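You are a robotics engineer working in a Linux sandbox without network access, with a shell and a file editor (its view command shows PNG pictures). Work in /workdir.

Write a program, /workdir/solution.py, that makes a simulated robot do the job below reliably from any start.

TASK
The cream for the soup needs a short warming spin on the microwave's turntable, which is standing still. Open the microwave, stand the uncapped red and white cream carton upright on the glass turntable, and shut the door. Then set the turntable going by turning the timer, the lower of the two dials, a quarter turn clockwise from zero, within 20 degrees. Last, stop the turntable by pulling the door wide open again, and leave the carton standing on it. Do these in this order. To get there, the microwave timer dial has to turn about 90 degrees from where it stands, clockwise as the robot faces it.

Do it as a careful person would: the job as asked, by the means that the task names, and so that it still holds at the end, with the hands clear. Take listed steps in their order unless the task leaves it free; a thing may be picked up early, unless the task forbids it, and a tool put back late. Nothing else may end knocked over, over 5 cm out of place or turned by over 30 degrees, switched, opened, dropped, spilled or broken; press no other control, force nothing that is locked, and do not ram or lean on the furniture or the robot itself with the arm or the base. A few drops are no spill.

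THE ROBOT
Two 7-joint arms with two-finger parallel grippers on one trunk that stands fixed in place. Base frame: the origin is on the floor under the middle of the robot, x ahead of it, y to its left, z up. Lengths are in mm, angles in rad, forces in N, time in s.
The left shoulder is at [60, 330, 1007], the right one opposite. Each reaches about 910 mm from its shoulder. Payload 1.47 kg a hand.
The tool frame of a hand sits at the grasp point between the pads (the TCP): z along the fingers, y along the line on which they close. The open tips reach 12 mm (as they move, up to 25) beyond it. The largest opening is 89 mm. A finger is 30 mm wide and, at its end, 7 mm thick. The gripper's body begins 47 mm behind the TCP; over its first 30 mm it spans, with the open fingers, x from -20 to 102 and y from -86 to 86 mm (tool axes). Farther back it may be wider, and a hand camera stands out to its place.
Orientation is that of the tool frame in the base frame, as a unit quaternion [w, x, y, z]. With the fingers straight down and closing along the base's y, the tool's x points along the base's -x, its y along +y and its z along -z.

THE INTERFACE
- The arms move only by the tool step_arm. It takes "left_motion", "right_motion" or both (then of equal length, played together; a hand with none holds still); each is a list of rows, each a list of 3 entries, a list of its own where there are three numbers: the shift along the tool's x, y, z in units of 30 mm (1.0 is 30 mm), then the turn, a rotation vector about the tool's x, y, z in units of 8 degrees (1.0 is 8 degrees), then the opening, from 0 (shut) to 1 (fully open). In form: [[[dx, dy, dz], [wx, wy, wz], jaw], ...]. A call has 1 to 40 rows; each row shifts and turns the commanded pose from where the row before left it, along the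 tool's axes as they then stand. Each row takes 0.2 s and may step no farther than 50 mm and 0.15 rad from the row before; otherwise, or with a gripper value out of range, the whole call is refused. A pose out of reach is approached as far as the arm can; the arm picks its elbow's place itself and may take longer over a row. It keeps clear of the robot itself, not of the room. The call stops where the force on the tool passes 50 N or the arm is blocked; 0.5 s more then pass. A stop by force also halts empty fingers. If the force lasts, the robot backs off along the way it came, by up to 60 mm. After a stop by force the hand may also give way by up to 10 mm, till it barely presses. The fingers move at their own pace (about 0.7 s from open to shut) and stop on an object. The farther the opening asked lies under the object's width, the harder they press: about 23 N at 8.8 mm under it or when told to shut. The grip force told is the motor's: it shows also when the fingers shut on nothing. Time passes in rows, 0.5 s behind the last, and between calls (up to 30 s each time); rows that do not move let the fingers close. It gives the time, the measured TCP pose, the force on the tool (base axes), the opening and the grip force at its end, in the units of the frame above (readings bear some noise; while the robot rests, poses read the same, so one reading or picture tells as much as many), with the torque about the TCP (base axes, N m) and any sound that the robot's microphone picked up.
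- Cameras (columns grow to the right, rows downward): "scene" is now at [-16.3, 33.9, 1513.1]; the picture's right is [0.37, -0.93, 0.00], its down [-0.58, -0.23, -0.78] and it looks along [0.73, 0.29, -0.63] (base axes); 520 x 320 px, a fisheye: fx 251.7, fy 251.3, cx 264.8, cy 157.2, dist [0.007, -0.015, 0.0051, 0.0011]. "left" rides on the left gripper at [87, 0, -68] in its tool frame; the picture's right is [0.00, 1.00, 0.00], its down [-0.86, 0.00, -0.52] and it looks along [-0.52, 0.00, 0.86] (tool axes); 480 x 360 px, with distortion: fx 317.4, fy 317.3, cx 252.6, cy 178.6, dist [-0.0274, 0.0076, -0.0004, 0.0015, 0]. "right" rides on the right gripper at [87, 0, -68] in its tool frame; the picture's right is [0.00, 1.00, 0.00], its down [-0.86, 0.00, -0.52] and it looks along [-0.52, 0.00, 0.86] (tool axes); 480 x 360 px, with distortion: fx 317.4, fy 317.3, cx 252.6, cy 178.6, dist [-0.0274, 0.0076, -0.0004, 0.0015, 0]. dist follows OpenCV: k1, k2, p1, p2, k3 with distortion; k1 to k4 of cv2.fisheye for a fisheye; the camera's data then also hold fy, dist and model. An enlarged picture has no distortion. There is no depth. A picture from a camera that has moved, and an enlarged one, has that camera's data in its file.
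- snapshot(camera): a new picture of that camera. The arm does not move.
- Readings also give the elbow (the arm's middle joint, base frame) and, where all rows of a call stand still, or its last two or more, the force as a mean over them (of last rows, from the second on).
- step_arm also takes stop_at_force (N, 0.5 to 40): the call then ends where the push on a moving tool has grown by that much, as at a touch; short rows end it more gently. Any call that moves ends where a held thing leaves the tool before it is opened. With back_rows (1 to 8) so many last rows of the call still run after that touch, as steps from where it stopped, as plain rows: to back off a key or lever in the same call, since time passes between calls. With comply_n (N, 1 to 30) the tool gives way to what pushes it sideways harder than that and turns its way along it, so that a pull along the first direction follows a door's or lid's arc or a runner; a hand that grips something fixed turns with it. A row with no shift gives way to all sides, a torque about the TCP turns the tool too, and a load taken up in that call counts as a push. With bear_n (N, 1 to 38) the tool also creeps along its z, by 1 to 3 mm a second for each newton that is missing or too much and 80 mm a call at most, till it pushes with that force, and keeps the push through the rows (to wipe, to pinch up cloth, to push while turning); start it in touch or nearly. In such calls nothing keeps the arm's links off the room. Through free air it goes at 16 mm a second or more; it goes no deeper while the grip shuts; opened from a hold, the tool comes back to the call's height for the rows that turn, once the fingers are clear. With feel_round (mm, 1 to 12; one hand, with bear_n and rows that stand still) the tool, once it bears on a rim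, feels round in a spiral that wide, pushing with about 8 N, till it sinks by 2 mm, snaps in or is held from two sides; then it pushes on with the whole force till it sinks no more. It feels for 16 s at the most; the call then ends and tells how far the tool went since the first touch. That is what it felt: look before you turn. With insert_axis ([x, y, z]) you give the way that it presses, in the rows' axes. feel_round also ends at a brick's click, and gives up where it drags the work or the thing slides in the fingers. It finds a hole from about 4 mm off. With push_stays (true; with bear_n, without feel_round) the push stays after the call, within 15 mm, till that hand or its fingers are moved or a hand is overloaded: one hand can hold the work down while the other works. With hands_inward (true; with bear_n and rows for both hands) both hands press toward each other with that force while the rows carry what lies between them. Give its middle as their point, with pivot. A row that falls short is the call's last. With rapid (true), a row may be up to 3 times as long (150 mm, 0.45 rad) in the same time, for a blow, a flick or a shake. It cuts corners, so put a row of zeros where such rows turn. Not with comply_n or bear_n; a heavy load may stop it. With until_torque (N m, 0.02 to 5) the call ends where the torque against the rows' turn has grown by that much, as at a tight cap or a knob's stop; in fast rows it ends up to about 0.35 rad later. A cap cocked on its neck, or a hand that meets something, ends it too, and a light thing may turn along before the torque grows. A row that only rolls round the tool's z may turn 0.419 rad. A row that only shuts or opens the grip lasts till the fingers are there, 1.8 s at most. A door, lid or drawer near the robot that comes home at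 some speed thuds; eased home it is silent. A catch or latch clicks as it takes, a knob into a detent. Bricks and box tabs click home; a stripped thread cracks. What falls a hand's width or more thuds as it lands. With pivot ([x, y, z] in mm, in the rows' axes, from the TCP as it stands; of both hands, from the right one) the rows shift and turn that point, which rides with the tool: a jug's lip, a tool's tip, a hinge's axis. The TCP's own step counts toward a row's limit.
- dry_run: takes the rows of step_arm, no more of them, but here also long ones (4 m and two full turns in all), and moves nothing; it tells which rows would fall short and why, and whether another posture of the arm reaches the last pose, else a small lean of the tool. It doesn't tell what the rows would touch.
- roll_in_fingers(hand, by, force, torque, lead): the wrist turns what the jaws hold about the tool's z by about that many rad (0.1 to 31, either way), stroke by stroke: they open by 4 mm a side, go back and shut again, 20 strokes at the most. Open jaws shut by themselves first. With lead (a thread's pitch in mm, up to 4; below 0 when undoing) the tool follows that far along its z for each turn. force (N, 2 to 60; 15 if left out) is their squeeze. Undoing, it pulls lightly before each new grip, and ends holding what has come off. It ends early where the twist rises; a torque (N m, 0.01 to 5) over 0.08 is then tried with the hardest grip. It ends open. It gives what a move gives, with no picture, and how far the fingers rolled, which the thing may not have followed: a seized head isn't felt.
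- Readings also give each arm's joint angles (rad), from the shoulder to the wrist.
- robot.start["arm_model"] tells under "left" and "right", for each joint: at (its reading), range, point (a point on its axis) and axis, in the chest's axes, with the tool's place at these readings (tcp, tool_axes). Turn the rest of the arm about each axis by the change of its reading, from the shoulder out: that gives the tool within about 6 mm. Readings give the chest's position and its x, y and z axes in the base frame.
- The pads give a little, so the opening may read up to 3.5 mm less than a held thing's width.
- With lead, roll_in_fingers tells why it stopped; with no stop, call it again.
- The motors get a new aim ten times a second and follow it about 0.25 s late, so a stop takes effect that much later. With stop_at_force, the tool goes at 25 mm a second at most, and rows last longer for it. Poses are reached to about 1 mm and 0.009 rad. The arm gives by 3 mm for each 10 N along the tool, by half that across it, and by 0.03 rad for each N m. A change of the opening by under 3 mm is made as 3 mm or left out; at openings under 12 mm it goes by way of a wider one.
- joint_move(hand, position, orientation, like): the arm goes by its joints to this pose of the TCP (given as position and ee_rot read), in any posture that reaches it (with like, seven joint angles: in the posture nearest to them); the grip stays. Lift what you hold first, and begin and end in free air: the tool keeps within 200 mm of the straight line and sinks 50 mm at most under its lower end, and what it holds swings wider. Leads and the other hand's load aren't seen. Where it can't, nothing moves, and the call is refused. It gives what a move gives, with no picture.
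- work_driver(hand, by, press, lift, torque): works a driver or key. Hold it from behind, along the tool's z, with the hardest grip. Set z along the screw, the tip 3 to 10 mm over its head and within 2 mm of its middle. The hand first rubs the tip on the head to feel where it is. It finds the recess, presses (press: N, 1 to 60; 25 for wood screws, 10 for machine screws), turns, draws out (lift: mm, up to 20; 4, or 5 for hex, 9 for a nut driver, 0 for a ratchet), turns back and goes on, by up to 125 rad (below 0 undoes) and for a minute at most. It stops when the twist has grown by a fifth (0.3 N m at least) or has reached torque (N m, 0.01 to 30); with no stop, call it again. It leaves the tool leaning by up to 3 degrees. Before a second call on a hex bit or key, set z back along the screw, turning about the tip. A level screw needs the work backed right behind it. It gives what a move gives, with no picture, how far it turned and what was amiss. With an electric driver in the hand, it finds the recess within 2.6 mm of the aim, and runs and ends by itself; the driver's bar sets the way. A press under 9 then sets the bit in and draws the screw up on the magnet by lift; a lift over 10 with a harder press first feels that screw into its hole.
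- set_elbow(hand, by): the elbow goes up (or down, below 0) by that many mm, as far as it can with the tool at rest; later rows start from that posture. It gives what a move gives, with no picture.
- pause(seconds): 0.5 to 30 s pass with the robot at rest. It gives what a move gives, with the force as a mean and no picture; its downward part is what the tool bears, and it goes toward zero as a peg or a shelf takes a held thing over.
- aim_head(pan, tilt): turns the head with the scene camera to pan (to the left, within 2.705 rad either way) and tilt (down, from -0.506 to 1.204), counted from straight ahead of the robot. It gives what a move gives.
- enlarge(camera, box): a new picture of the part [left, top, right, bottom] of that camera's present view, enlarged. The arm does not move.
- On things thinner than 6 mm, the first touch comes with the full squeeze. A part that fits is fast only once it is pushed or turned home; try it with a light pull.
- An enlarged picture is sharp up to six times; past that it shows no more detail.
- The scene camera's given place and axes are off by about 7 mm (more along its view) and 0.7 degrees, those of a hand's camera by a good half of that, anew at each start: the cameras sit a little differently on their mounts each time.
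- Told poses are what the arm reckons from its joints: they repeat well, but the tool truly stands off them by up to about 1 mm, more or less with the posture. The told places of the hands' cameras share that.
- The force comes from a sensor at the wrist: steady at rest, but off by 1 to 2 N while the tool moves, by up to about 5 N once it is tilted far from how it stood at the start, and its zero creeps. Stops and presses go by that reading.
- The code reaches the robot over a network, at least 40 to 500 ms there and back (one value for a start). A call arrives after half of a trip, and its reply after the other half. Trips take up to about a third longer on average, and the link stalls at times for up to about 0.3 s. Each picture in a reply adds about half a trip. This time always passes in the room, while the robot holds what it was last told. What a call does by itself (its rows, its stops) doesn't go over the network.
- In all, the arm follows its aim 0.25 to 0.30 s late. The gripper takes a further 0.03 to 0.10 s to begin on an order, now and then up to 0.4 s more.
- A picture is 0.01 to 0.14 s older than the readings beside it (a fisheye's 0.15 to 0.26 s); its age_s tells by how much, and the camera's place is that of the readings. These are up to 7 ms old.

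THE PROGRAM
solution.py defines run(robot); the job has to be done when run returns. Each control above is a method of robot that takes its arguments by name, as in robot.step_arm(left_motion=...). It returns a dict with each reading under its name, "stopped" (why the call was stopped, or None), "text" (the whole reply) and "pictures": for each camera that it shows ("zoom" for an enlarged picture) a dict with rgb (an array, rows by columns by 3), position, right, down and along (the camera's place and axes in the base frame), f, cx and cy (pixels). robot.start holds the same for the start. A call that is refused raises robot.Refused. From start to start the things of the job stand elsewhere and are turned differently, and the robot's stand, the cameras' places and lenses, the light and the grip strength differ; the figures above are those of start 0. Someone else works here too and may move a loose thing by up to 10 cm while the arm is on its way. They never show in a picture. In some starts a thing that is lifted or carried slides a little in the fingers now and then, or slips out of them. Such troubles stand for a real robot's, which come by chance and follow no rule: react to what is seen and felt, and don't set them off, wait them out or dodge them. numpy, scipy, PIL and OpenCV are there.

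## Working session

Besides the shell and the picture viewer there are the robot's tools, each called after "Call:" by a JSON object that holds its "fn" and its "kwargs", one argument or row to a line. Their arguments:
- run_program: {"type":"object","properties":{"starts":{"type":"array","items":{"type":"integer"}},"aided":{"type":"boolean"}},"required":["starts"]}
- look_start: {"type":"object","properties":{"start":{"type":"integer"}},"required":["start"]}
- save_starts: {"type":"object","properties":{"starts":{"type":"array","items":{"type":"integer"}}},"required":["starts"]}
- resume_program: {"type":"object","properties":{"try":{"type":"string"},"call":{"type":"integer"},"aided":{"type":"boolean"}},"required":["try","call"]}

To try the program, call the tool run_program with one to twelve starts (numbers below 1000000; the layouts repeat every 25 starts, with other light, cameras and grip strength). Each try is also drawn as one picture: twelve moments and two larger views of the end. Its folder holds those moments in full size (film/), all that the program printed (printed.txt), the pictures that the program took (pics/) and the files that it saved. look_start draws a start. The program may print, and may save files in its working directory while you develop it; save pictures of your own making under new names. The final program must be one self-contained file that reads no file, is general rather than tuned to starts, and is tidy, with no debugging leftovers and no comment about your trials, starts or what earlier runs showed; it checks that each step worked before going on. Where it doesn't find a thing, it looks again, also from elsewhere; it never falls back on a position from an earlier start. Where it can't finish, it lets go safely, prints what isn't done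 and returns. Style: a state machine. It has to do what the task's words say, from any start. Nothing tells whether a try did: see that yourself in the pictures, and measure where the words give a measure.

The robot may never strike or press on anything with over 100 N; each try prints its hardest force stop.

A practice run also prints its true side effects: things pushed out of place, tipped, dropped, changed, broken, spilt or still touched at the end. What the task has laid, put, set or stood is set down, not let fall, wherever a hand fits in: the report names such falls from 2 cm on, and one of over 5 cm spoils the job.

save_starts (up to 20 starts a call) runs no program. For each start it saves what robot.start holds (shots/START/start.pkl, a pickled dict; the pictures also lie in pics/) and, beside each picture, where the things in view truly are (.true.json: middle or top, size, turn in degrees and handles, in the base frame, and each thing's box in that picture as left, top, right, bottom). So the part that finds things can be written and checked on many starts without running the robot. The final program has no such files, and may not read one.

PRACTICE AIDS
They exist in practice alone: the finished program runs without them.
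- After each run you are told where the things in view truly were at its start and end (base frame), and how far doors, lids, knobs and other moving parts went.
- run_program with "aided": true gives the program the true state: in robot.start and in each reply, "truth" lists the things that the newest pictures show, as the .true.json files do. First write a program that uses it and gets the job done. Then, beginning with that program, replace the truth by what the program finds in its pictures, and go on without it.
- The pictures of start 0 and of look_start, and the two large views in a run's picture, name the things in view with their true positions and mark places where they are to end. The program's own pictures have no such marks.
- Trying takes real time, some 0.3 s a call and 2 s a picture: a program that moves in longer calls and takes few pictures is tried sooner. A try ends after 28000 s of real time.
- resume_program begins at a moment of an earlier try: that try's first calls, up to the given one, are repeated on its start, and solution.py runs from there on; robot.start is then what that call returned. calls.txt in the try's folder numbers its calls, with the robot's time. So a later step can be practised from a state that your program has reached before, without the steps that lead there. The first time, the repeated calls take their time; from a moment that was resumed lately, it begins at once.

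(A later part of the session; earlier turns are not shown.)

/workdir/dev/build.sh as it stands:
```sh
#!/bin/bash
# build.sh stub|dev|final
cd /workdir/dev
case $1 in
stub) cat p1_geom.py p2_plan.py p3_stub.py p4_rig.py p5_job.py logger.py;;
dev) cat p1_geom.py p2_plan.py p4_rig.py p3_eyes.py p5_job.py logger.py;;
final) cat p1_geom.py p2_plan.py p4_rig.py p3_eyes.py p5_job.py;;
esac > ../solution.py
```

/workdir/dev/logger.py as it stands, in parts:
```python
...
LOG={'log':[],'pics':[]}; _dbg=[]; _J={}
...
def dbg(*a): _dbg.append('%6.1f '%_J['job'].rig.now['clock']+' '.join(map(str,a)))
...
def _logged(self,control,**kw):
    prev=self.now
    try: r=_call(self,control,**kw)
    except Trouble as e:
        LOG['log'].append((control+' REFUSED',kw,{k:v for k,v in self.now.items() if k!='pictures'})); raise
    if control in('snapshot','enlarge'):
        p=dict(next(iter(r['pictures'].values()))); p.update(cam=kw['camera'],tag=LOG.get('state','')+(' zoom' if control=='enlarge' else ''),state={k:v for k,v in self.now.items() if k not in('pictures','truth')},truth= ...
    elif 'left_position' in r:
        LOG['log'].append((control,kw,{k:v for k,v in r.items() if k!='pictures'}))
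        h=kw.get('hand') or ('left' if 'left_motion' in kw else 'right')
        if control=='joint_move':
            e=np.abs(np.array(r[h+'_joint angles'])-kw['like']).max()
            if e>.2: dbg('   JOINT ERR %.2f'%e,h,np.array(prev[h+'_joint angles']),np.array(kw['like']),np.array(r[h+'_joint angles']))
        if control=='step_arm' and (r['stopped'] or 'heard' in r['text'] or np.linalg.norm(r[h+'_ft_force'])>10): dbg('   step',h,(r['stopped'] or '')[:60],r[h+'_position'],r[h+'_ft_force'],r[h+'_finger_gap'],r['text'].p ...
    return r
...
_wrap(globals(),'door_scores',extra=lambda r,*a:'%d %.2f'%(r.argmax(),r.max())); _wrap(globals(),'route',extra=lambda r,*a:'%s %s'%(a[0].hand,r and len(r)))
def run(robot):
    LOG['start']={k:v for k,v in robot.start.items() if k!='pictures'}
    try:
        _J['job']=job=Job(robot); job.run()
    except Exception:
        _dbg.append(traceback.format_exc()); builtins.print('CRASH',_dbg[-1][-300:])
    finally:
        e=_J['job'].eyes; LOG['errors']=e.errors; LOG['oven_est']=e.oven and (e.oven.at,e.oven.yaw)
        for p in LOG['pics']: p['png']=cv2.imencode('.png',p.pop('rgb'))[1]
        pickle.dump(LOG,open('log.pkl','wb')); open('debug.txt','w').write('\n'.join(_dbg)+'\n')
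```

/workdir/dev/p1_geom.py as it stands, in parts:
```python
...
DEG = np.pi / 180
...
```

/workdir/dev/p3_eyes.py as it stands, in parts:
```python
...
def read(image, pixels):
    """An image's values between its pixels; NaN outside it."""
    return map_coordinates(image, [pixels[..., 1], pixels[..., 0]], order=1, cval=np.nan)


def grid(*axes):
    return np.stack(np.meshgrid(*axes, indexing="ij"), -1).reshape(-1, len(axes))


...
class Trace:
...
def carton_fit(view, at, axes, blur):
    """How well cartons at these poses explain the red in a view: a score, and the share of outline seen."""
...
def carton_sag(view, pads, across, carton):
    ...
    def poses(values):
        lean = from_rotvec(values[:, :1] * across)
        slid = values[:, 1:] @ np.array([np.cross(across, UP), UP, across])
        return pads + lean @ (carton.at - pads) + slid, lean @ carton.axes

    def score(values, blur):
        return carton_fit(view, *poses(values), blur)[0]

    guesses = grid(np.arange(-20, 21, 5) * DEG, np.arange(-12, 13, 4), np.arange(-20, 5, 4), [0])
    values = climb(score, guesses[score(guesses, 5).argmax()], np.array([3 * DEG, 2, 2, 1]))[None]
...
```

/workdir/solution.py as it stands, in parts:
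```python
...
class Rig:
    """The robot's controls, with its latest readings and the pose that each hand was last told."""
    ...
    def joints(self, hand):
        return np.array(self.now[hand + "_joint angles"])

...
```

```bash
cd /workdir; python dev/sg.py '010_start*' > /tmp/a.txt 2>&1; python - <<'E'
p='/workdir/dev/p3_eyes.py'; s=open(p).read()
s=s.replace('''        return carton_fit(view, *poses(values), blur)[0]

    guesses = grid(np.arange(-20, 21, 5)''','''        return carton_fit(view, *poses(values), blur)[0] - np.abs(values[:, 0]) / (5 * DEG)

    guesses = grid(np.arange(-20, 21, 5)''')
open(p,'w').write(s)
E
python dev/sg.py '010_start*' > /tmp/b.txt 2>&1; paste <(cut -c1-62 /tmp/a.txt | awk '{printf "%-62s\n",$0}') <(cut -c12-62 /tmp/b.txt)
```

```text
runs/010_start1                                               	art1
   shift 14 sag 2.3 share 0.90 lean -7 [2.3 0.3 1.1] F [ 0.1 -	 sag 1.7 share 0.92 lean -1 [-0.  -1.1  0.9] F [ 0.
   shift 15 sag 2.9 share 0.89 lean -1 [ 0.5 -2.3  0.9] F [ 0.	 sag 2.9 share 0.89 lean -1 [ 0.5 -2.4  0.8] F [ 0.
   shift 16 sag 4.1 share 0.89 lean -3 [ 1.7 -2.7  0.6] F [ 0.	 sag 3.3 share 0.90 lean -1 [ 0.8 -2.7  0.6] F [ 0.
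   load_ 32 sag 0.9 share 0.64 lean 0 [ 1.1 -0.8  2.2] F [-0.2	 sag 0.7 share 0.64 lean 0 [ 1.4 -0.7  2.2] F [-0.2
   load_ 33 sag 0.5 share 0.68 lean 0 [ 0.8 -0.5  2.1] F [ 0.1	 sag 0.5 share 0.68 lean 0 [ 0.8 -0.5  2.1] F [ 0.1
   load_ 34 sag 0.4 share 0.81 lean 0 [ 1.7 -0.4  2.4] F [ 0.6	 sag 0.4 share 0.81 lean 0 [ 1.7 -0.4  2.4] F [ 0.6
runs/010_start10                                              	art10
   shift 14 sag 20.5 share 0.90 lean 3 [  2.6 -19.3  -0.1] F [	 sag 20.6 share 0.90 lean 2 [  3.3 -19.9  -0.2] F [
   shift 22 sag 2.1 share 0.96 lean 5 [-2.2 -0.1  0.6] F [-0.4	 sag 1.6 share 0.97 lean 3 [-1.4 -0.3  0.4] F [-0.4
   shift 23 sag 27.2 share 0.72 lean 2 [ 10.3 -26.5   1.2] F [	 sag 23.3 share 0.76 lean 0 [ 10.6 -23.3   1.3] F [
   shift 31 sag 2.8 share 0.95 lean 8 [-3.3 -0.   0.5] F [-0.2	 sag -0.7 share 0.98 lean 0 [0.2 0.8 0.4] F [-0.2  
   shift 32 sag 3.0 share 0.95 lean 7 [-3.4 -0.5  0. ] F [-0.3	 sag -0.7 share 0.97 lean 0 [-0.6  0.9  0. ] F [-0.
   shift 33 sag 2.0 share 0.95 lean 6 [-2.7  0.4  0.2] F [-0.4	 sag 1.5 share 0.96 lean 5 [-2.2  0.4  0.2] F [-0.4
   load_ 49 sag 0.0 share 0.65 lean 0 [ 0.7  0.2 -0.7] F [ 0.1	 sag -0.1 share 0.64 lean 0 [ 1.1  0.2 -0.5] F [ 0.
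   load_ 50 sag -0.6 share 0.62 lean 0 [ 1.5  0.7 -0.3] F [ 0.	 sag -0.6 share 0.62 lean 0 [ 1.5  0.7 -0.3] F [ 0.
   load_ 51 sag -0.6 share 0.70 lean 0 [ 1.3  0.7 -0.4] F [ 0.	 sag -0.7 share 0.70 lean 0 [ 1.6  0.7 -0.4] F [ 0.
runs/010_start12                                              	art12
   shift 14 sag 1.7 share 0.86 lean 1 [-1.5 -1.1  2.2] F [ 0.1	 sag 1.3 share 0.86 lean 1 [-1.3 -0.9  2.2] F [ 0.1
   shift 15 sag 1.3 share 0.91 lean 1 [-2.4 -0.8  3. ] F [ 0.8	 sag 0.8 share 0.91 lean 0 [-2.  -0.8  3. ] F [ 0.8
   shift 16 sag 3.0 share 0.90 lean 3 [-3.4 -1.9  3.3] F [ 1.1	 sag 0.7 share 0.88 lean -0 [-2.2 -0.6  3.4] F [ 1.
   load_ 36 sag -0.7 share 0.73 lean 1 [1.2 1.  0.2] F [-0.3 -	 sag -0.8 share 0.74 lean 1 [1.  1.2 0.3] F [-0.3 -
   load_ 37 sag -1.1 share 0.59 lean 0 [1.2 1.2 0.1] F [-0.4  	 sag -0.9 share 0.56 lean 1 [0.7 1.2 0.1] F [-0.4  
   load_ 38 sag -0.9 share 0.77 lean 1 [0.7 1.2 0.3] F [-0.6 -	 sag -0.8 share 0.70 lean 1 [0.5 1.1 0.3] F [-0.6 -
runs/010_start15                                              	art15
runs/010_start19                                              	art19
   shift 14 sag 0.0 share 0.91 lean 1 [-1.   0.3 -0.2] F [-0.1	 sag -0.5 share 0.91 lean 0 [-0.8  0.7 -0.1] F [-0.
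   shift 15 sag 2.0 share 0.90 lean 3 [-1.8 -0.7 -0.4] F [ 0. 	 sag 0.4 share 0.89 lean 0 [-0.6 -0.3 -0.5] F [ 0. 
   shift 16 sag 1.2 share 0.90 lean 2 [-0.9 -0.5 -0.2] F [-0.2	 sag 0.6 share 0.90 lean 1 [-0.5 -0.3 -0.2] F [-0.2
   load_ 32 sag 1.2 share 0.55 lean -1 [ 0.6 -0.9 -1.2] F [ 0.	 sag 1.0 share 0.55 lean -0 [ 0.  -0.9 -1.2] F [ 0.
   load_ 33 sag 1.4 share 0.55 lean -1 [ 1.1 -1.1 -1.1] F [-0.	 sag 1.4 share 0.55 lean -1 [ 1.1 -1.1 -1.1] F [-0.
   load_ 34 sag 1.2 share 0.59 lean 1 [-2.4 -0.8 -1.1] F [-0.3	 sag 1.2 share 0.59 lean 1 [-2.4 -0.8 -1.1] F [-0.3
runs/010_start2                                               	art2
   shift 14 sag 0.5 share 0.90 lean 1 [-1.6 -0.2 -2.2] F [ 0.1	 sag 0.7 share 0.90 lean -1 [-1.1 -0.3 -2.2] F [ 0.
   shift 15 sag 7.0 share 0.84 lean -2 [-1.1 -6.2 -2.2] F [ 0.	 sag 7.5 share 0.91 lean 1 [-0.7 -7.  -2.1] F [ 0.3
   shift 16 sag 6.9 share 0.85 lean -2 [-1.3 -6.2 -2.3] F [ 0.	 sag 6.0 share 0.85 lean 0 [-1.7 -6.  -2.3] F [ 0.2
   load_ 32 sag 4.4 share 0.73 lean 4 [ 2.9 -2.6  0. ] F [ 0. 	 sag 4.4 share 0.74 lean 4 [ 3.1 -2.6  0. ] F [ 0. 
   load_ 33 sag 4.3 share 0.66 lean 4 [ 3.5 -2.6 -0.3] F [-0.1	 sag 4.3 share 0.66 lean 4 [ 3.5 -2.6 -0.3] F [-0.1
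   load_ 34 sag 4.4 share 0.79 lean 4 [ 3.  -2.6  0. ] F [-0.1	 sag 4.4 share 0.79 lean 4 [ 3.  -2.6  0. ] F [-0.1
runs/010_start20                                              	art20
   shift 14 sag 24.0 share 0.83 lean 16 [ -9.2 -20.4  -2.2] F 	 sag 19.0 share 0.90 lean 2 [ -2.7 -18.2  -2.2] F [
   shift 22 sag 3.4 share 0.95 lean 11 [-4.9 -0.1 -1.8] F [ 0.	 sag 1.3 share 0.97 lean 1 [-0.6 -0.7 -1.9] F [ 0.6
   shift 23 sag 2.0 share 0.93 lean 3 [-0.7 -0.7 -1.2] F [ 0.6	 sag 1.2 share 0.93 lean 1 [ 0.  -0.7 -1.4] F [ 0.6
   shift 24 sag 6.8 share 0.83 lean 18 [-8.1 -3.2 -1.6] F [ 0.	 sag 1.2 share 0.92 lean 1 [-0.  -0.9 -1.8] F [ 0.5
   load_ 40 sag 0.6 share 0.77 lean 0 [ 0.4 -0.5 -1.4] F [ 0. 	 sag 0.6 share 0.77 lean 0 [ 0.1 -0.5 -1.3] F [ 0. 
   load_ 41 sag 0.5 share 0.75 lean -0 [ 0.9 -0.4 -1.7] F [ 0.	 sag 0.4 share 0.76 lean 0 [ 0.7 -0.4 -1.7] F [ 0.3
   load_ 42 sag 0.8 share 0.78 lean -0 [ 0.5 -0.7 -1.2] F [-0.	 sag 0.8 share 0.78 lean -0 [ 0.5 -0.7 -1.2] F [-0.
runs/010_start4                                               	art4
   shift 14 sag 0.9 share 0.92 lean 1 [-1.9 -0.4 -2.6] F [ 0.4	 sag 0.8 share 0.91 lean 1 [-1.7 -0.5 -2.6] F [ 0.4
   shift 15 sag 1.0 share 0.90 lean 0 [-1.  -0.9 -2. ] F [ 0.5	 sag 1.0 share 0.90 lean 0 [-1.  -0.9 -2. ] F [ 0.5
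   shift 16 sag 1.6 share 0.90 lean 1 [-1.3 -1.2 -1.8] F [ 0.4	 sag 1.6 share 0.90 lean 1 [-1.3 -1.2 -1.8] F [ 0.4
   load_ 32 sag -0.3 share 0.63 lean 0 [-0.2  0.5 -1.8] F [ 1.	 sag -0.3 share 0.63 lean 0 [-0.2  0.5 -1.8] F [ 1.
   load_ 33 sag 0.1 share 0.69 lean 0 [ 0.   0.  -1.5] F [ 1. 	 sag 0.1 share 0.69 lean 0 [ 0.   0.  -1.5] F [ 1. 
   load_ 34 sag -0.5 share 0.78 lean 0 [ 0.8  0.5 -2. ] F [ 1.	 sag -0.5 share 0.78 lean 0 [ 0.8  0.5 -2. ] F [ 1.
runs/010_start5                                               	art5
   shift 14 sag -0.3 share 0.95 lean -1 [ 0.6  0.7 -1.1] F [ 0	 sag -0.4 share 0.95 lean -0 [ 0.3  0.5 -1.1] F [ 0
   shift 15 sag 3.4 share 0.84 lean 12 [-5.6 -0.1 -0.9] F [ 0.	 sag 0.3 share 0.91 lean -0 [ 0.  -0.2 -0.9] F [ 0.
   shift 16 sag 0.4 share 0.94 lean -2 [ 1.5  0.6 -1.1] F [ 0.	 sag -0.3 share 0.94 lean -0 [ 0.7  0.4 -1.1] F [ 0
   load_ 32 sag 1.9 share 0.46 lean -1 [-1.4 -1.6 -1.1] F [ 0.	 sag 1.9 share 0.46 lean -1 [-1.4 -1.6 -1.1] F [ 0.
   load_ 33 sag 1.7 share 0.57 lean -0 [-0.7 -1.5 -1.5] F [-0.	 sag 1.7 share 0.57 lean -0 [-0.7 -1.5 -1.5] F [-0.
   load_ 34 sag 1.5 share 0.56 lean 1 [-3.5 -1.2 -0.8] F [ 0.1	 sag 1.5 share 0.56 lean 1 [-3.5 -1.2 -0.8] F [ 0.1
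runs/010_start6                                               	art6
   shift 14 sag 2.8 share 0.90 lean -2 [-0.5 -2.1 -1.9] F [-0.	 sag 4.0 share 0.88 lean -1 [-0.8 -3.4 -1.8] F [-0.
   shift 22 sag 2.5 share 0.91 lean -1 [-0.3 -1.9 -1.4] F [ 0.	 sag 3.1 share 0.91 lean -1 [-0.6 -2.6 -1.2] F [ 0.
   shift 23 sag 3.4 share 0.89 lean -2 [ 0.2 -2.7 -1.4] F [ 0.	 sag 3.3 share 0.90 lean -1 [ 0.  -2.7 -1.4] F [ 0.
   shift 24 sag 6.0 share 0.78 lean -11 [ 4.8 -2.8 -1.1] F [ 0	 sag 2.6 share 0.90 lean -1 [-0.1 -2.  -1.2] F [ 0.
   load_ 40 sag 1.8 share 0.67 lean -0 [ 1.4 -1.6 -1.2] F [-0.	 sag 1.8 share 0.67 lean -0 [ 1.4 -1.6 -1.2] F [-0.
   load_ 41 sag 2.3 share 0.63 lean 0 [ 0.1 -2.2 -1.5] F [ 0. 	 sag 2.1 share 0.63 lean -1 [ 1.3 -1.8 -1.5] F [ 0.
   load_ 42 sag 2.0 share 0.75 lean -0 [ 1.4 -1.8 -1.2] F [ 0.	 sag 1.8 share 0.76 lean -0 [ 1.  -1.8 -1.2] F [ 0.
runs/010_start7                                               	art7
   shift 14 sag -1.0 share 0.95 lean -1 [ 0.7  1.6 -3.3] F [ 0	 sag -1.3 share 0.93 lean -0 [ 0.3  1.4 -3.2] F [ 0
   shift 15 sag -0.1 share 0.93 lean 1 [ 0.4  0.4 -3.1] F [-0.	 sag -0.5 share 0.97 lean -1 [ 0.9  0.8 -3.1] F [-0
   shift 16 sag 7.8 share 0.86 lean 3 [-1.3 -6.7 -2.5] F [-0.2	 sag 6.8 share 0.86 lean 1 [-0.7 -6.3 -2.5] F [-0.2
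   load_ 32 sag 0.5 share 0.53 lean 1 [-1.5  0.   0. ] F [ 0.6	 sag 0.5 share 0.53 lean 1 [-1.5  0.   0. ] F [ 0.6
   load_ 33 sag 0.7 share 0.52 lean -1 [ 1.  -0.4 -0.1] F [ 0.	 sag 0.7 share 0.52 lean -1 [ 1.  -0.4 -0.1] F [ 0.
   load_ 34 sag 0.7 share 0.63 lean 0 [ 0.1 -0.7  0. ] F [ 0.8	 sag 0.7 share 0.63 lean 0 [ 0.1 -0.7  0. ] F [ 0.8
runs/010_start8                                               	art8
   shift 14 sag 1.6 share 0.97 lean 3 [-1.1 -0.2  0.5] F [-0.1	 sag -0.4 share 0.96 lean 0 [0.5 0.4 0.2] F [-0.1  
   shift 15 sag 3.1 share 0.93 lean -1 [ 1.2 -2.5  0.3] F [-0.	 sag 2.8 share 0.92 lean 0 [ 0.7 -2.8  0.6] F [-0.2
   shift 16 sag 13.1 share 0.96 lean 11 [-3.8 -9.8  0.5] F [ 0	 sag 9.6 share 0.94 lean 2 [ 0.2 -8.6  0.8] F [ 0.5
   load_ 32 sag 0.5 share 0.71 lean 0 [ 0.8 -0.5  0.7] F [ 0.4	 sag 0.5 share 0.71 lean 0 [ 0.8 -0.5  0.7] F [ 0.4
   load_ 33 sag 7.7 share 0.75 lean 7 [ 3.2 -4.8  1. ] F [-0.1	 sag 7.6 share 0.75 lean 7 [ 3.4 -4.8  1.1] F [-0.1
   load_ 34 sag 8.2 share 0.82 lean 7 [ 3.4 -5.2  1.2] F [ 0.1	 sag 8.2 share 0.82 lean 7 [ 3.4 -5.2  1.2] F [ 0.1
```

```bash
cd /workdir; python - <<'E'
p='dev/logger.py'; s=open(p).read()
s=s.replace("if e>.2: dbg('   JOINT ERR","if e>.08: dbg('   JOINT ERR")
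s=s.replace("LOG['log'].append((control+' REFUSED'","dbg('   REFUSED',str(e)[:200]); LOG['log'].append((control+' REFUSED'")
s=s.replace("def run(robot):","""_glide=Rig.glide
def glide(self,hand,goal):
    try: _glide(self,hand,goal)
    except Trouble as e: dbg('   GLIDE',e,self.joints(hand),goal); raise
Rig.glide=glide
def run(robot):""")
open(p,'w').write(s)
E
dev/build.sh dev; python -c "import ast;ast.parse(open('solution.py').read())"
```

```text
(no output)
```

Call:
{"fn": "run_program", "kwargs": {
  "starts": [15,16,17,18,21,22,23,24,3,9,13,14]
}}

```text
start 15: the program ran to its end; ended at 341 s after 267 calls; force stops 0; side effects: none; picture: runs/013_start15/film.png
truly, at the start (base frame, mm): microwave door middle [666.0, -64.0, 1051.0], turned to 0.0 degrees (shut 0.0, open 100.0); light cream carton middle [527.0, 385.0, 976.0], turned 7.0 degrees; microwave plate top [831.0, -72.0, 962.0], turned -90.0 degrees; microwave timer dial middle [638.0, -293.0, 1007.0], turned to 0.0 degrees (shut 0.0, open 300.0); microwave power dial middle [638.0, -293.0, 1104.0], turned to 180.0 degrees (shut 0.0, open 180.0)
truly, at the end (base frame, mm): microwave door middle [480.0, 101.0, 1051.0], turned to 92.4 degrees (shut 0.0, open 100.0); light cream carton middle [830.0, -74.0, 1028.0], turned -69.0 degrees; microwave plate top [831.0, -72.0, 962.0], turned 127.0 degrees; microwave timer dial middle [638.0, -293.0, 1007.0], turned to 86.7 degrees (shut 0.0, open 300.0)
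truly, parts that move: microwave door turns from 0 (shut) to 100 (open) degrees: 0 at the start, 0 to 92.4 on the way, 92.4 at the end; microwave timer dial turns from 0 (shut) to 300 (open) degrees: 0 at the start, 0 to 96.4 on the way, 86.7 at the end; microwave power dial turns from 0 (shut) to 180 (open) degrees: 180 at the start, 180 to 180 on the way, 180 at the end; microwave turntable turns from 0 (shut) to 90 (open) degrees: 0 at the start, 0 to 1297.2 on the way, 1297.2 at the end
Done: the carton has had its spin, and stands on the turntable behind the open door.

start 16: the program ran to its end; ended at 305 s after 229 calls; force stops 0; side effects: none; picture: runs/013_start16/film.png
truly, at the start (base frame, mm): microwave door middle [666.0, 36.0, 1051.0], turned to 0.0 degrees (shut 0.0, open 100.0); light cream carton middle [515.0, 293.0, 976.0], turned 34.0 degrees; microwave timer dial middle [638.0, -193.0, 1007.0], turned to 0.0 degrees (shut 0.0, open 300.0); microwave power dial middle [638.0, -193.0, 1104.0], turned to 180.0 degrees (shut 0.0, open 180.0)
truly, at the end (base frame, mm): microwave door middle [480.0, 200.0, 1051.0], turned to 92.1 degrees (shut 0.0, open 100.0); light cream carton middle [832.0, 26.0, 1028.0], turned -41.0 degrees; microwave plate top [831.0, 28.0, 962.0], turned 149.0 degrees; microwave timer dial middle [638.0, -193.0, 1007.0], turned to 86.4 degrees (shut 0.0, open 300.0)
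truly, parts that move: microwave door turns from 0 (shut) to 100 (open) degrees: 0 at the start, 0 to 92.4 on the way, 92.1 at the end; microwave timer dial turns from 0 (shut) to 300 (open) degrees: 0 at the start, 0 to 96.1 on the way, 86.4 at the end; microwave power dial turns from 0 (shut) to 180 (open) degrees: 180 at the start, 180 to 180 on the way, 180 at the end; microwave turntable turns from 0 (shut) to 90 (open) degrees: 0 at the start, 0 to 1319 on the way, 1319 at the end
Done: the carton has had its spin, and stands on the turntable behind the open door.

start 17: the program ran to its end; ended at 382 s after 228 calls; force stops 0; side effects: none; picture: runs/013_start17/film.png
truly, at the start (base frame, mm): microwave door middle [666.0, -14.0, 1051.0], turned to 0.0 degrees (shut 0.0, open 100.0); light cream carton middle [572.0, 352.0, 976.0], turned -172.0 degrees; microwave plate top [832.0, -22.0, 962.0], turned -90.0 degrees; microwave timer dial middle [639.0, -243.0, 1007.0], turned to 0.0 degrees (shut 0.0, open 300.0); microwave power dial middle [639.0, -243.0, 1104.0], turned to 180.0 degrees (shut 0.0, open 180.0)
truly, at the end (base frame, mm): microwave door middle [480.0, 149.0, 1051.0], turned to 91.7 degrees (shut 0.0, open 100.0); light cream carton middle [831.0, -22.0, 1028.0], turned 132.0 degrees; microwave plate top [832.0, -22.0, 962.0], turned -123.0 degrees; microwave timer dial middle [639.0, -243.0, 1007.0], turned to 85.8 degrees (shut 0.0, open 300.0)
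truly, parts that move: microwave door turns from 0 (shut) to 100 (open) degrees: 0 at the start, 0 to 91.8 on the way, 91.7 at the end; microwave timer dial turns from 0 (shut) to 300 (open) degrees: 0 at the start, 0 to 96.3 on the way, 85.8 at the end; microwave power dial turns from 0 (shut) to 180 (open) degrees: 180 at the start, 180 to 180 on the way, 180 at the end; microwave turntable turns from 0 (shut) to 90 (open) degrees: 0 at the start, 0 to 1407.4 on the way, 1407.4 at the end
Done: the carton has had its spin, and stands on the turntable behind the open door.

start 18: the program ran to its end; ended at 401 s after 272 calls; force stops 0; side effects: none; picture: runs/013_start18/film.png
truly, at the start (base frame, mm): microwave door middle [666.0, 36.0, 1051.0], turned to 0.0 degrees (shut 0.0, open 100.0); light cream carton middle [601.0, 358.0, 976.0], turned -119.0 degrees; microwave timer dial middle [639.0, -193.0, 1007.0], turned to 0.0 degrees (shut 0.0, open 300.0); microwave power dial middle [639.0, -193.0, 1104.0], turned to 180.0 degrees (shut 0.0, open 180.0)
truly, at the end (base frame, mm): microwave door middle [480.0, 200.0, 1051.0], turned to 91.9 degrees (shut 0.0, open 100.0); light cream carton middle [832.0, 30.0, 1028.0], turned 30.0 degrees; microwave plate top [831.0, 28.0, 962.0], turned 46.0 degrees; microwave timer dial middle [639.0, -193.0, 1007.0], turned to 75.9 degrees (shut 0.0, open 300.0)
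truly, parts that move: microwave door turns from 0 (shut) to 100 (open) degrees: 0 at the start, 0 to 91.9 on the way, 91.9 at the end; microwave timer dial turns from 0 (shut) to 300 (open) degrees: 0 at the start, 0 to 96.8 on the way, 75.9 at the end; microwave power dial turns from 0 (shut) to 180 (open) degrees: 180 at the start, 180 to 180 on the way, 180 at the end; microwave turntable turns from 0 (shut) to 90 (open) degrees: 0 at the start, 0 to 2656.2 on the way, 2656.2 at the end
Done: the carton has had its spin, and stands on the turntable behind the open door.

start 21: the program ran to its end; ended at 393 s after 288 calls; force stops 0; side effects: none; picture: runs/013_start21/film.png
truly, at the start (base frame, mm): microwave door middle [616.0, 36.0, 1051.0], turned to 0.0 degrees (shut 0.0, open 100.0); light cream carton middle [512.0, 360.0, 976.0], turned -147.0 degrees; microwave timer dial middle [588.0, -193.0, 1007.0], turned to 0.0 degrees (shut 0.0, open 300.0); microwave power dial middle [588.0, -193.0, 1104.0], turned to 180.0 degrees (shut 0.0, open 180.0)
truly, at the end (base frame, mm): microwave door middle [430.0, 199.0, 1051.0], turned to 91.8 degrees (shut 0.0, open 100.0); light cream carton middle [782.0, 28.0, 1028.0], turned -9.0 degrees; microwave plate top [781.0, 28.0, 962.0], turned 3.0 degrees; microwave timer dial middle [588.0, -193.0, 1007.0], turned to 81.6 degrees (shut 0.0, open 300.0)
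truly, parts that move: microwave door turns from 0 (shut) to 100 (open) degrees: 0 at the start, 0 to 91.9 on the way, 91.8 at the end; microwave timer dial turns from 0 (shut) to 300 (open) degrees: 0 at the start, 0 to 96.2 on the way, 81.6 at the end; microwave power dial turns from 0 (shut) to 180 (open) degrees: 180 at the start, 180 to 180 on the way, 180 at the end; microwave turntable turns from 0 (shut) to 90 (open) degrees: 0 at the start, 0 to 1892.5 on the way, 1892.5 at the end
Done: the carton has had its spin, and stands on the turntable behind the open door.

start 22: the program ran to its end; ended at 332 s after 256 calls; force stops 0; side effects: none; picture: runs/013_start22/film.png
truly, at the start (base frame, mm): microwave door middle [616.0, -14.0, 1051.0], turned to 0.0 degrees (shut 0.0, open 100.0); light cream carton middle [574.0, 330.0, 976.0], turned 29.0 degrees; microwave plate top [782.0, -22.0, 962.0], turned -90.0 degrees; microwave timer dial middle [589.0, -243.0, 1007.0], turned to 0.0 degrees (shut 0.0, open 300.0); microwave power dial middle [589.0, -243.0, 1104.0], turned to 180.0 degrees (shut 0.0, open 180.0)
truly, at the end (base frame, mm): microwave door middle [430.0, 151.0, 1051.0], turned to 92.2 degrees (shut 0.0, open 100.0); light cream carton middle [781.0, -22.0, 1028.0], turned 124.0 degrees; microwave plate top [782.0, -22.0, 962.0], turned -40.0 degrees; microwave timer dial middle [589.0, -243.0, 1007.0], turned to 82.4 degrees (shut 0.0, open 300.0)
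truly, parts that move: microwave door turns from 0 (shut) to 100 (open) degrees: 0 at the start, 0 to 92.2 on the way, 92.2 at the end; microwave timer dial turns from 0 (shut) to 300 (open) degrees: 0 at the start, 0 to 96.6 on the way, 82.4 at the end; microwave power dial turns from 0 (shut) to 180 (open) degrees: 180 at the start, 180 to 180 on the way, 180 at the end; microwave turntable turns from 0 (shut) to 90 (open) degrees: 0 at the start, 0 to 1849.6 on the way, 1849.6 at the end
Done: the carton has had its spin, and stands on the turntable behind the open door.

start 23: the program ran to its end; ended at 323 s after 222 calls; force stops 0; side effects: none; picture: runs/013_start23/film.png
truly, at the start (base frame, mm): microwave door middle [666.0, 36.0, 1051.0], turned to 0.0 degrees (shut 0.0, open 100.0); light cream carton middle [544.0, 319.0, 976.0], turned 145.0 degrees; microwave timer dial middle [638.0, -193.0, 1007.0], turned to 0.0 degrees (shut 0.0, open 300.0); microwave power dial middle [638.0, -193.0, 1104.0], turned to 180.0 degrees (shut 0.0, open 180.0)
truly, at the end (base frame, mm): microwave door middle [480.0, 199.0, 1051.0], turned to 91.7 degrees (shut 0.0, open 100.0); light cream carton middle [828.0, 27.0, 1028.0], turned 150.0 degrees; microwave plate top [831.0, 28.0, 962.0], turned -103.0 degrees; microwave timer dial middle [638.0, -193.0, 1007.0], turned to 88.7 degrees (shut 0.0, open 300.0)
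truly, parts that move: microwave door turns from 0 (shut) to 100 (open) degrees: 0 at the start, 0 to 91.7 on the way, 91.7 at the end; microwave timer dial turns from 0 (shut) to 300 (open) degrees: 0 at the start, 0 to 96.6 on the way, 88.7 at the end; microwave power dial turns from 0 (shut) to 180 (open) degrees: 180 at the start, 180 to 180 on the way, 180 at the end; microwave turntable turns from 0 (shut) to 90 (open) degrees: 0 at the start, 0 to 1066.9 on the way, 1066.9 at the end
Done: the carton has had its spin, and stands on the turntable behind the open door.

start 24: the program ran to its end; ended at 361 s after 241 calls; force stops 0; side effects: none; picture: runs/013_start24/film.png
truly, at the start (base frame, mm): microwave door middle [666.0, -64.0, 1051.0], turned to 0.0 degrees (shut 0.0, open 100.0); light cream carton middle [513.0, 214.0, 976.0], turned -6.0 degrees; microwave timer dial middle [638.0, -293.0, 1007.0], turned to 0.0 degrees (shut 0.0, open 300.0); microwave power dial middle [638.0, -293.0, 1104.0], turned to 180.0 degrees (shut 0.0, open 180.0)
truly, at the end (base frame, mm): microwave door middle [480.0, 100.0, 1051.0], turned to 92.0 degrees (shut 0.0, open 100.0); light cream carton middle [830.0, -73.0, 1028.0], turned 17.0 degrees; microwave plate top [831.0, -72.0, 962.0], turned -57.0 degrees; microwave timer dial middle [638.0, -293.0, 1007.0], turned to 84.7 degrees (shut 0.0, open 300.0)
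truly, parts that move: microwave door turns from 0 (shut) to 100 (open) degrees: 0 at the start, 0 to 92 on the way, 92 at the end; microwave timer dial turns from 0 (shut) to 300 (open) degrees: 0 at the start, 0 to 95.9 on the way, 84.7 at the end; microwave power dial turns from 0 (shut) to 180 (open) degrees: 180 at the start, 180 to 180 on the way, 180 at the end; microwave turntable turns from 0 (shut) to 90 (open) degrees: 0 at the start, 0 to 1472.8 on the way, 1472.8 at the end
Done: the carton has had its spin, and stands on the turntable behind the open door.

start 3: the program ran to its end; ended at 340 s after 283 calls; force stops 0; side effects: none; picture: runs/013_start3/film.png
truly, at the start (base frame, mm): microwave door middle [616.0, 36.0, 1051.0], turned to 0.0 degrees (shut 0.0, open 100.0); light cream carton middle [454.0, 351.0, 976.0], turned 149.0 degrees; microwave timer dial middle [588.0, -193.0, 1007.0], turned to 0.0 degrees (shut 0.0, open 300.0); microwave power dial middle [588.0, -193.0, 1104.0], turned to 180.0 degrees (shut 0.0, open 180.0)
truly, at the end (base frame, mm): microwave door middle [430.0, 201.0, 1051.0], turned to 92.3 degrees (shut 0.0, open 100.0); light cream carton middle [780.0, 27.0, 1028.0], turned -156.0 degrees; microwave plate top [781.0, 28.0, 962.0], turned -50.0 degrees; microwave timer dial middle [588.0, -193.0, 1007.0], turned to 84.8 degrees (shut 0.0, open 300.0)
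truly, parts that move: microwave door turns from 0 (shut) to 100 (open) degrees: 0 at the start, 0 to 92.3 on the way, 92.3 at the end; microwave timer dial turns from 0 (shut) to 300 (open) degrees: 0 at the start, 0 to 96 on the way, 84.8 at the end; microwave power dial turns from 0 (shut) to 180 (open) degrees: 180 at the start, 180 to 180 on the way, 180 at the end; microwave turntable turns from 0 (shut) to 90 (open) degrees: 0 at the start, 0 to 1480 on the way, 1480 at the end
Done: the carton has had its spin, and stands on the turntable behind the open door.

start 9: the program ran to its end; ended at 344 s after 242 calls; force stops 0; side effects: none; picture: runs/013_start9/film.png
truly, at the start (base frame, mm): microwave door middle [666.0, -64.0, 1051.0], turned to 0.0 degrees (shut 0.0, open 100.0); light cream carton middle [593.0, 366.0, 976.0], turned 68.0 degrees; microwave timer dial middle [638.0, -293.0, 1007.0], turned to 0.0 degrees (shut 0.0, open 300.0); microwave power dial middle [638.0, -293.0, 1104.0], turned to 180.0 degrees (shut 0.0, open 180.0)
truly, at the end (base frame, mm): microwave door middle [480.0, 101.0, 1051.0], turned to 92.2 degrees (shut 0.0, open 100.0); light cream carton middle [831.0, -74.0, 1028.0], turned -60.0 degrees; microwave plate top [831.0, -72.0, 962.0], turned 137.0 degrees; microwave timer dial middle [638.0, -293.0, 1007.0], turned to 86.4 degrees (shut 0.0, open 300.0)
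truly, parts that move: microwave door turns from 0 (shut) to 100 (open) degrees: 0 at the start, 0 to 92.2 on the way, 92.2 at the end; microwave timer dial turns from 0 (shut) to 300 (open) degrees: 0 at the start, 0 to 96.1 on the way, 86.4 at the end; microwave power dial turns from 0 (shut) to 180 (open) degrees: 180 at the start, 180 to 180 on the way, 180 at the end; microwave turntable turns from 0 (shut) to 90 (open) degrees: 0 at the start, 0 to 1307.1 on the way, 1307.1 at the end
Done: the carton has had its spin, and stands on the turntable behind the open door.

start 13: the program ran to its end; ended at 323 s after 260 calls; force stops 0; side effects: none; picture: runs/013_start13/film.png
truly, at the start (base frame, mm): microwave door middle [616.0, -14.0, 1051.0], turned to 0.0 degrees (shut 0.0, open 100.0); light cream carton middle [586.0, 256.0, 976.0], turned -48.0 degrees; microwave plate top [782.0, -22.0, 962.0], turned -90.0 degrees; microwave timer dial middle [589.0, -243.0, 1007.0], turned to 0.0 degrees (shut 0.0, open 300.0); microwave power dial middle [589.0, -243.0, 1104.0], turned to 180.0 degrees (shut 0.0, open 180.0)
truly, at the end (base frame, mm): microwave door middle [430.0, 151.0, 1051.0], turned to 92.2 degrees (shut 0.0, open 100.0); light cream carton middle [783.0, -24.0, 1028.0], turned 167.0 degrees; microwave plate top [782.0, -22.0, 962.0], turned 93.0 degrees; microwave timer dial middle [589.0, -243.0, 1007.0], turned to 83.8 degrees (shut 0.0, open 300.0)
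truly, parts that move: microwave door turns from 0 (shut) to 100 (open) degrees: 0 at the start, 0 to 92.2 on the way, 92.2 at the end; microwave timer dial turns from 0 (shut) to 300 (open) degrees: 0 at the start, 0 to 96.1 on the way, 83.8 at the end; microwave power dial turns from 0 (shut) to 180 (open) degrees: 180 at the start, 180 to 180 on the way, 180 at the end; microwave turntable turns from 0 (shut) to 90 (open) degrees: 0 at the start, 0 to 1623.3 on the way, 1623.3 at the end
Done: the carton has had its spin, and stands on the turntable behind the open door.

start 14: the program ran to its end; ended at 465 s after 280 calls; force stops 0; side effects: none; picture: runs/013_start14/film.png
truly, at the start (base frame, mm): microwave door middle [616.0, -114.0, 1051.0], turned to 0.0 degrees (shut 0.0, open 100.0); light cream carton middle [554.0, 194.0, 976.0], turned -148.0 degrees; microwave timer dial middle [589.0, -343.0, 1007.0], turned to 0.0 degrees (shut 0.0, open 300.0); microwave power dial middle [589.0, -343.0, 1104.0], turned to 180.0 degrees (shut 0.0, open 180.0)
truly, at the end (base frame, mm): microwave door middle [430.0, 49.0, 1051.0], turned to 91.6 degrees (shut 0.0, open 100.0); light cream carton middle [780.0, -120.0, 1028.0], turned 84.0 degrees; microwave plate top [782.0, -122.0, 962.0], turned 100.0 degrees; microwave timer dial middle [589.0, -343.0, 1007.0], turned to 74.2 degrees (shut 0.0, open 300.0); microwave power dial middle [589.0, -343.0, 1104.0], turned to 180.0 degrees (shut 0.0, open 180.0)
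truly, parts that move: microwave door turns from 0 (shut) to 100 (open) degrees: 0 at the start, 0 to 91.9 on the way, 91.6 at the end; microwave timer dial turns from 0 (shut) to 300 (open) degrees: 0 at the start, 0 to 96 on the way, 74.2 at the end; microwave power dial turns from 0 (shut) to 180 (open) degrees: 180 at the start, 180 to 180 on the way, 180 at the end; microwave turntable turns from 0 (shut) to 90 (open) degrees: 0 at the start, 0 to 2709.6 on the way, 2709.6 at the end
Done: the carton has had its spin, and stands on the turntable behind the open door.
```

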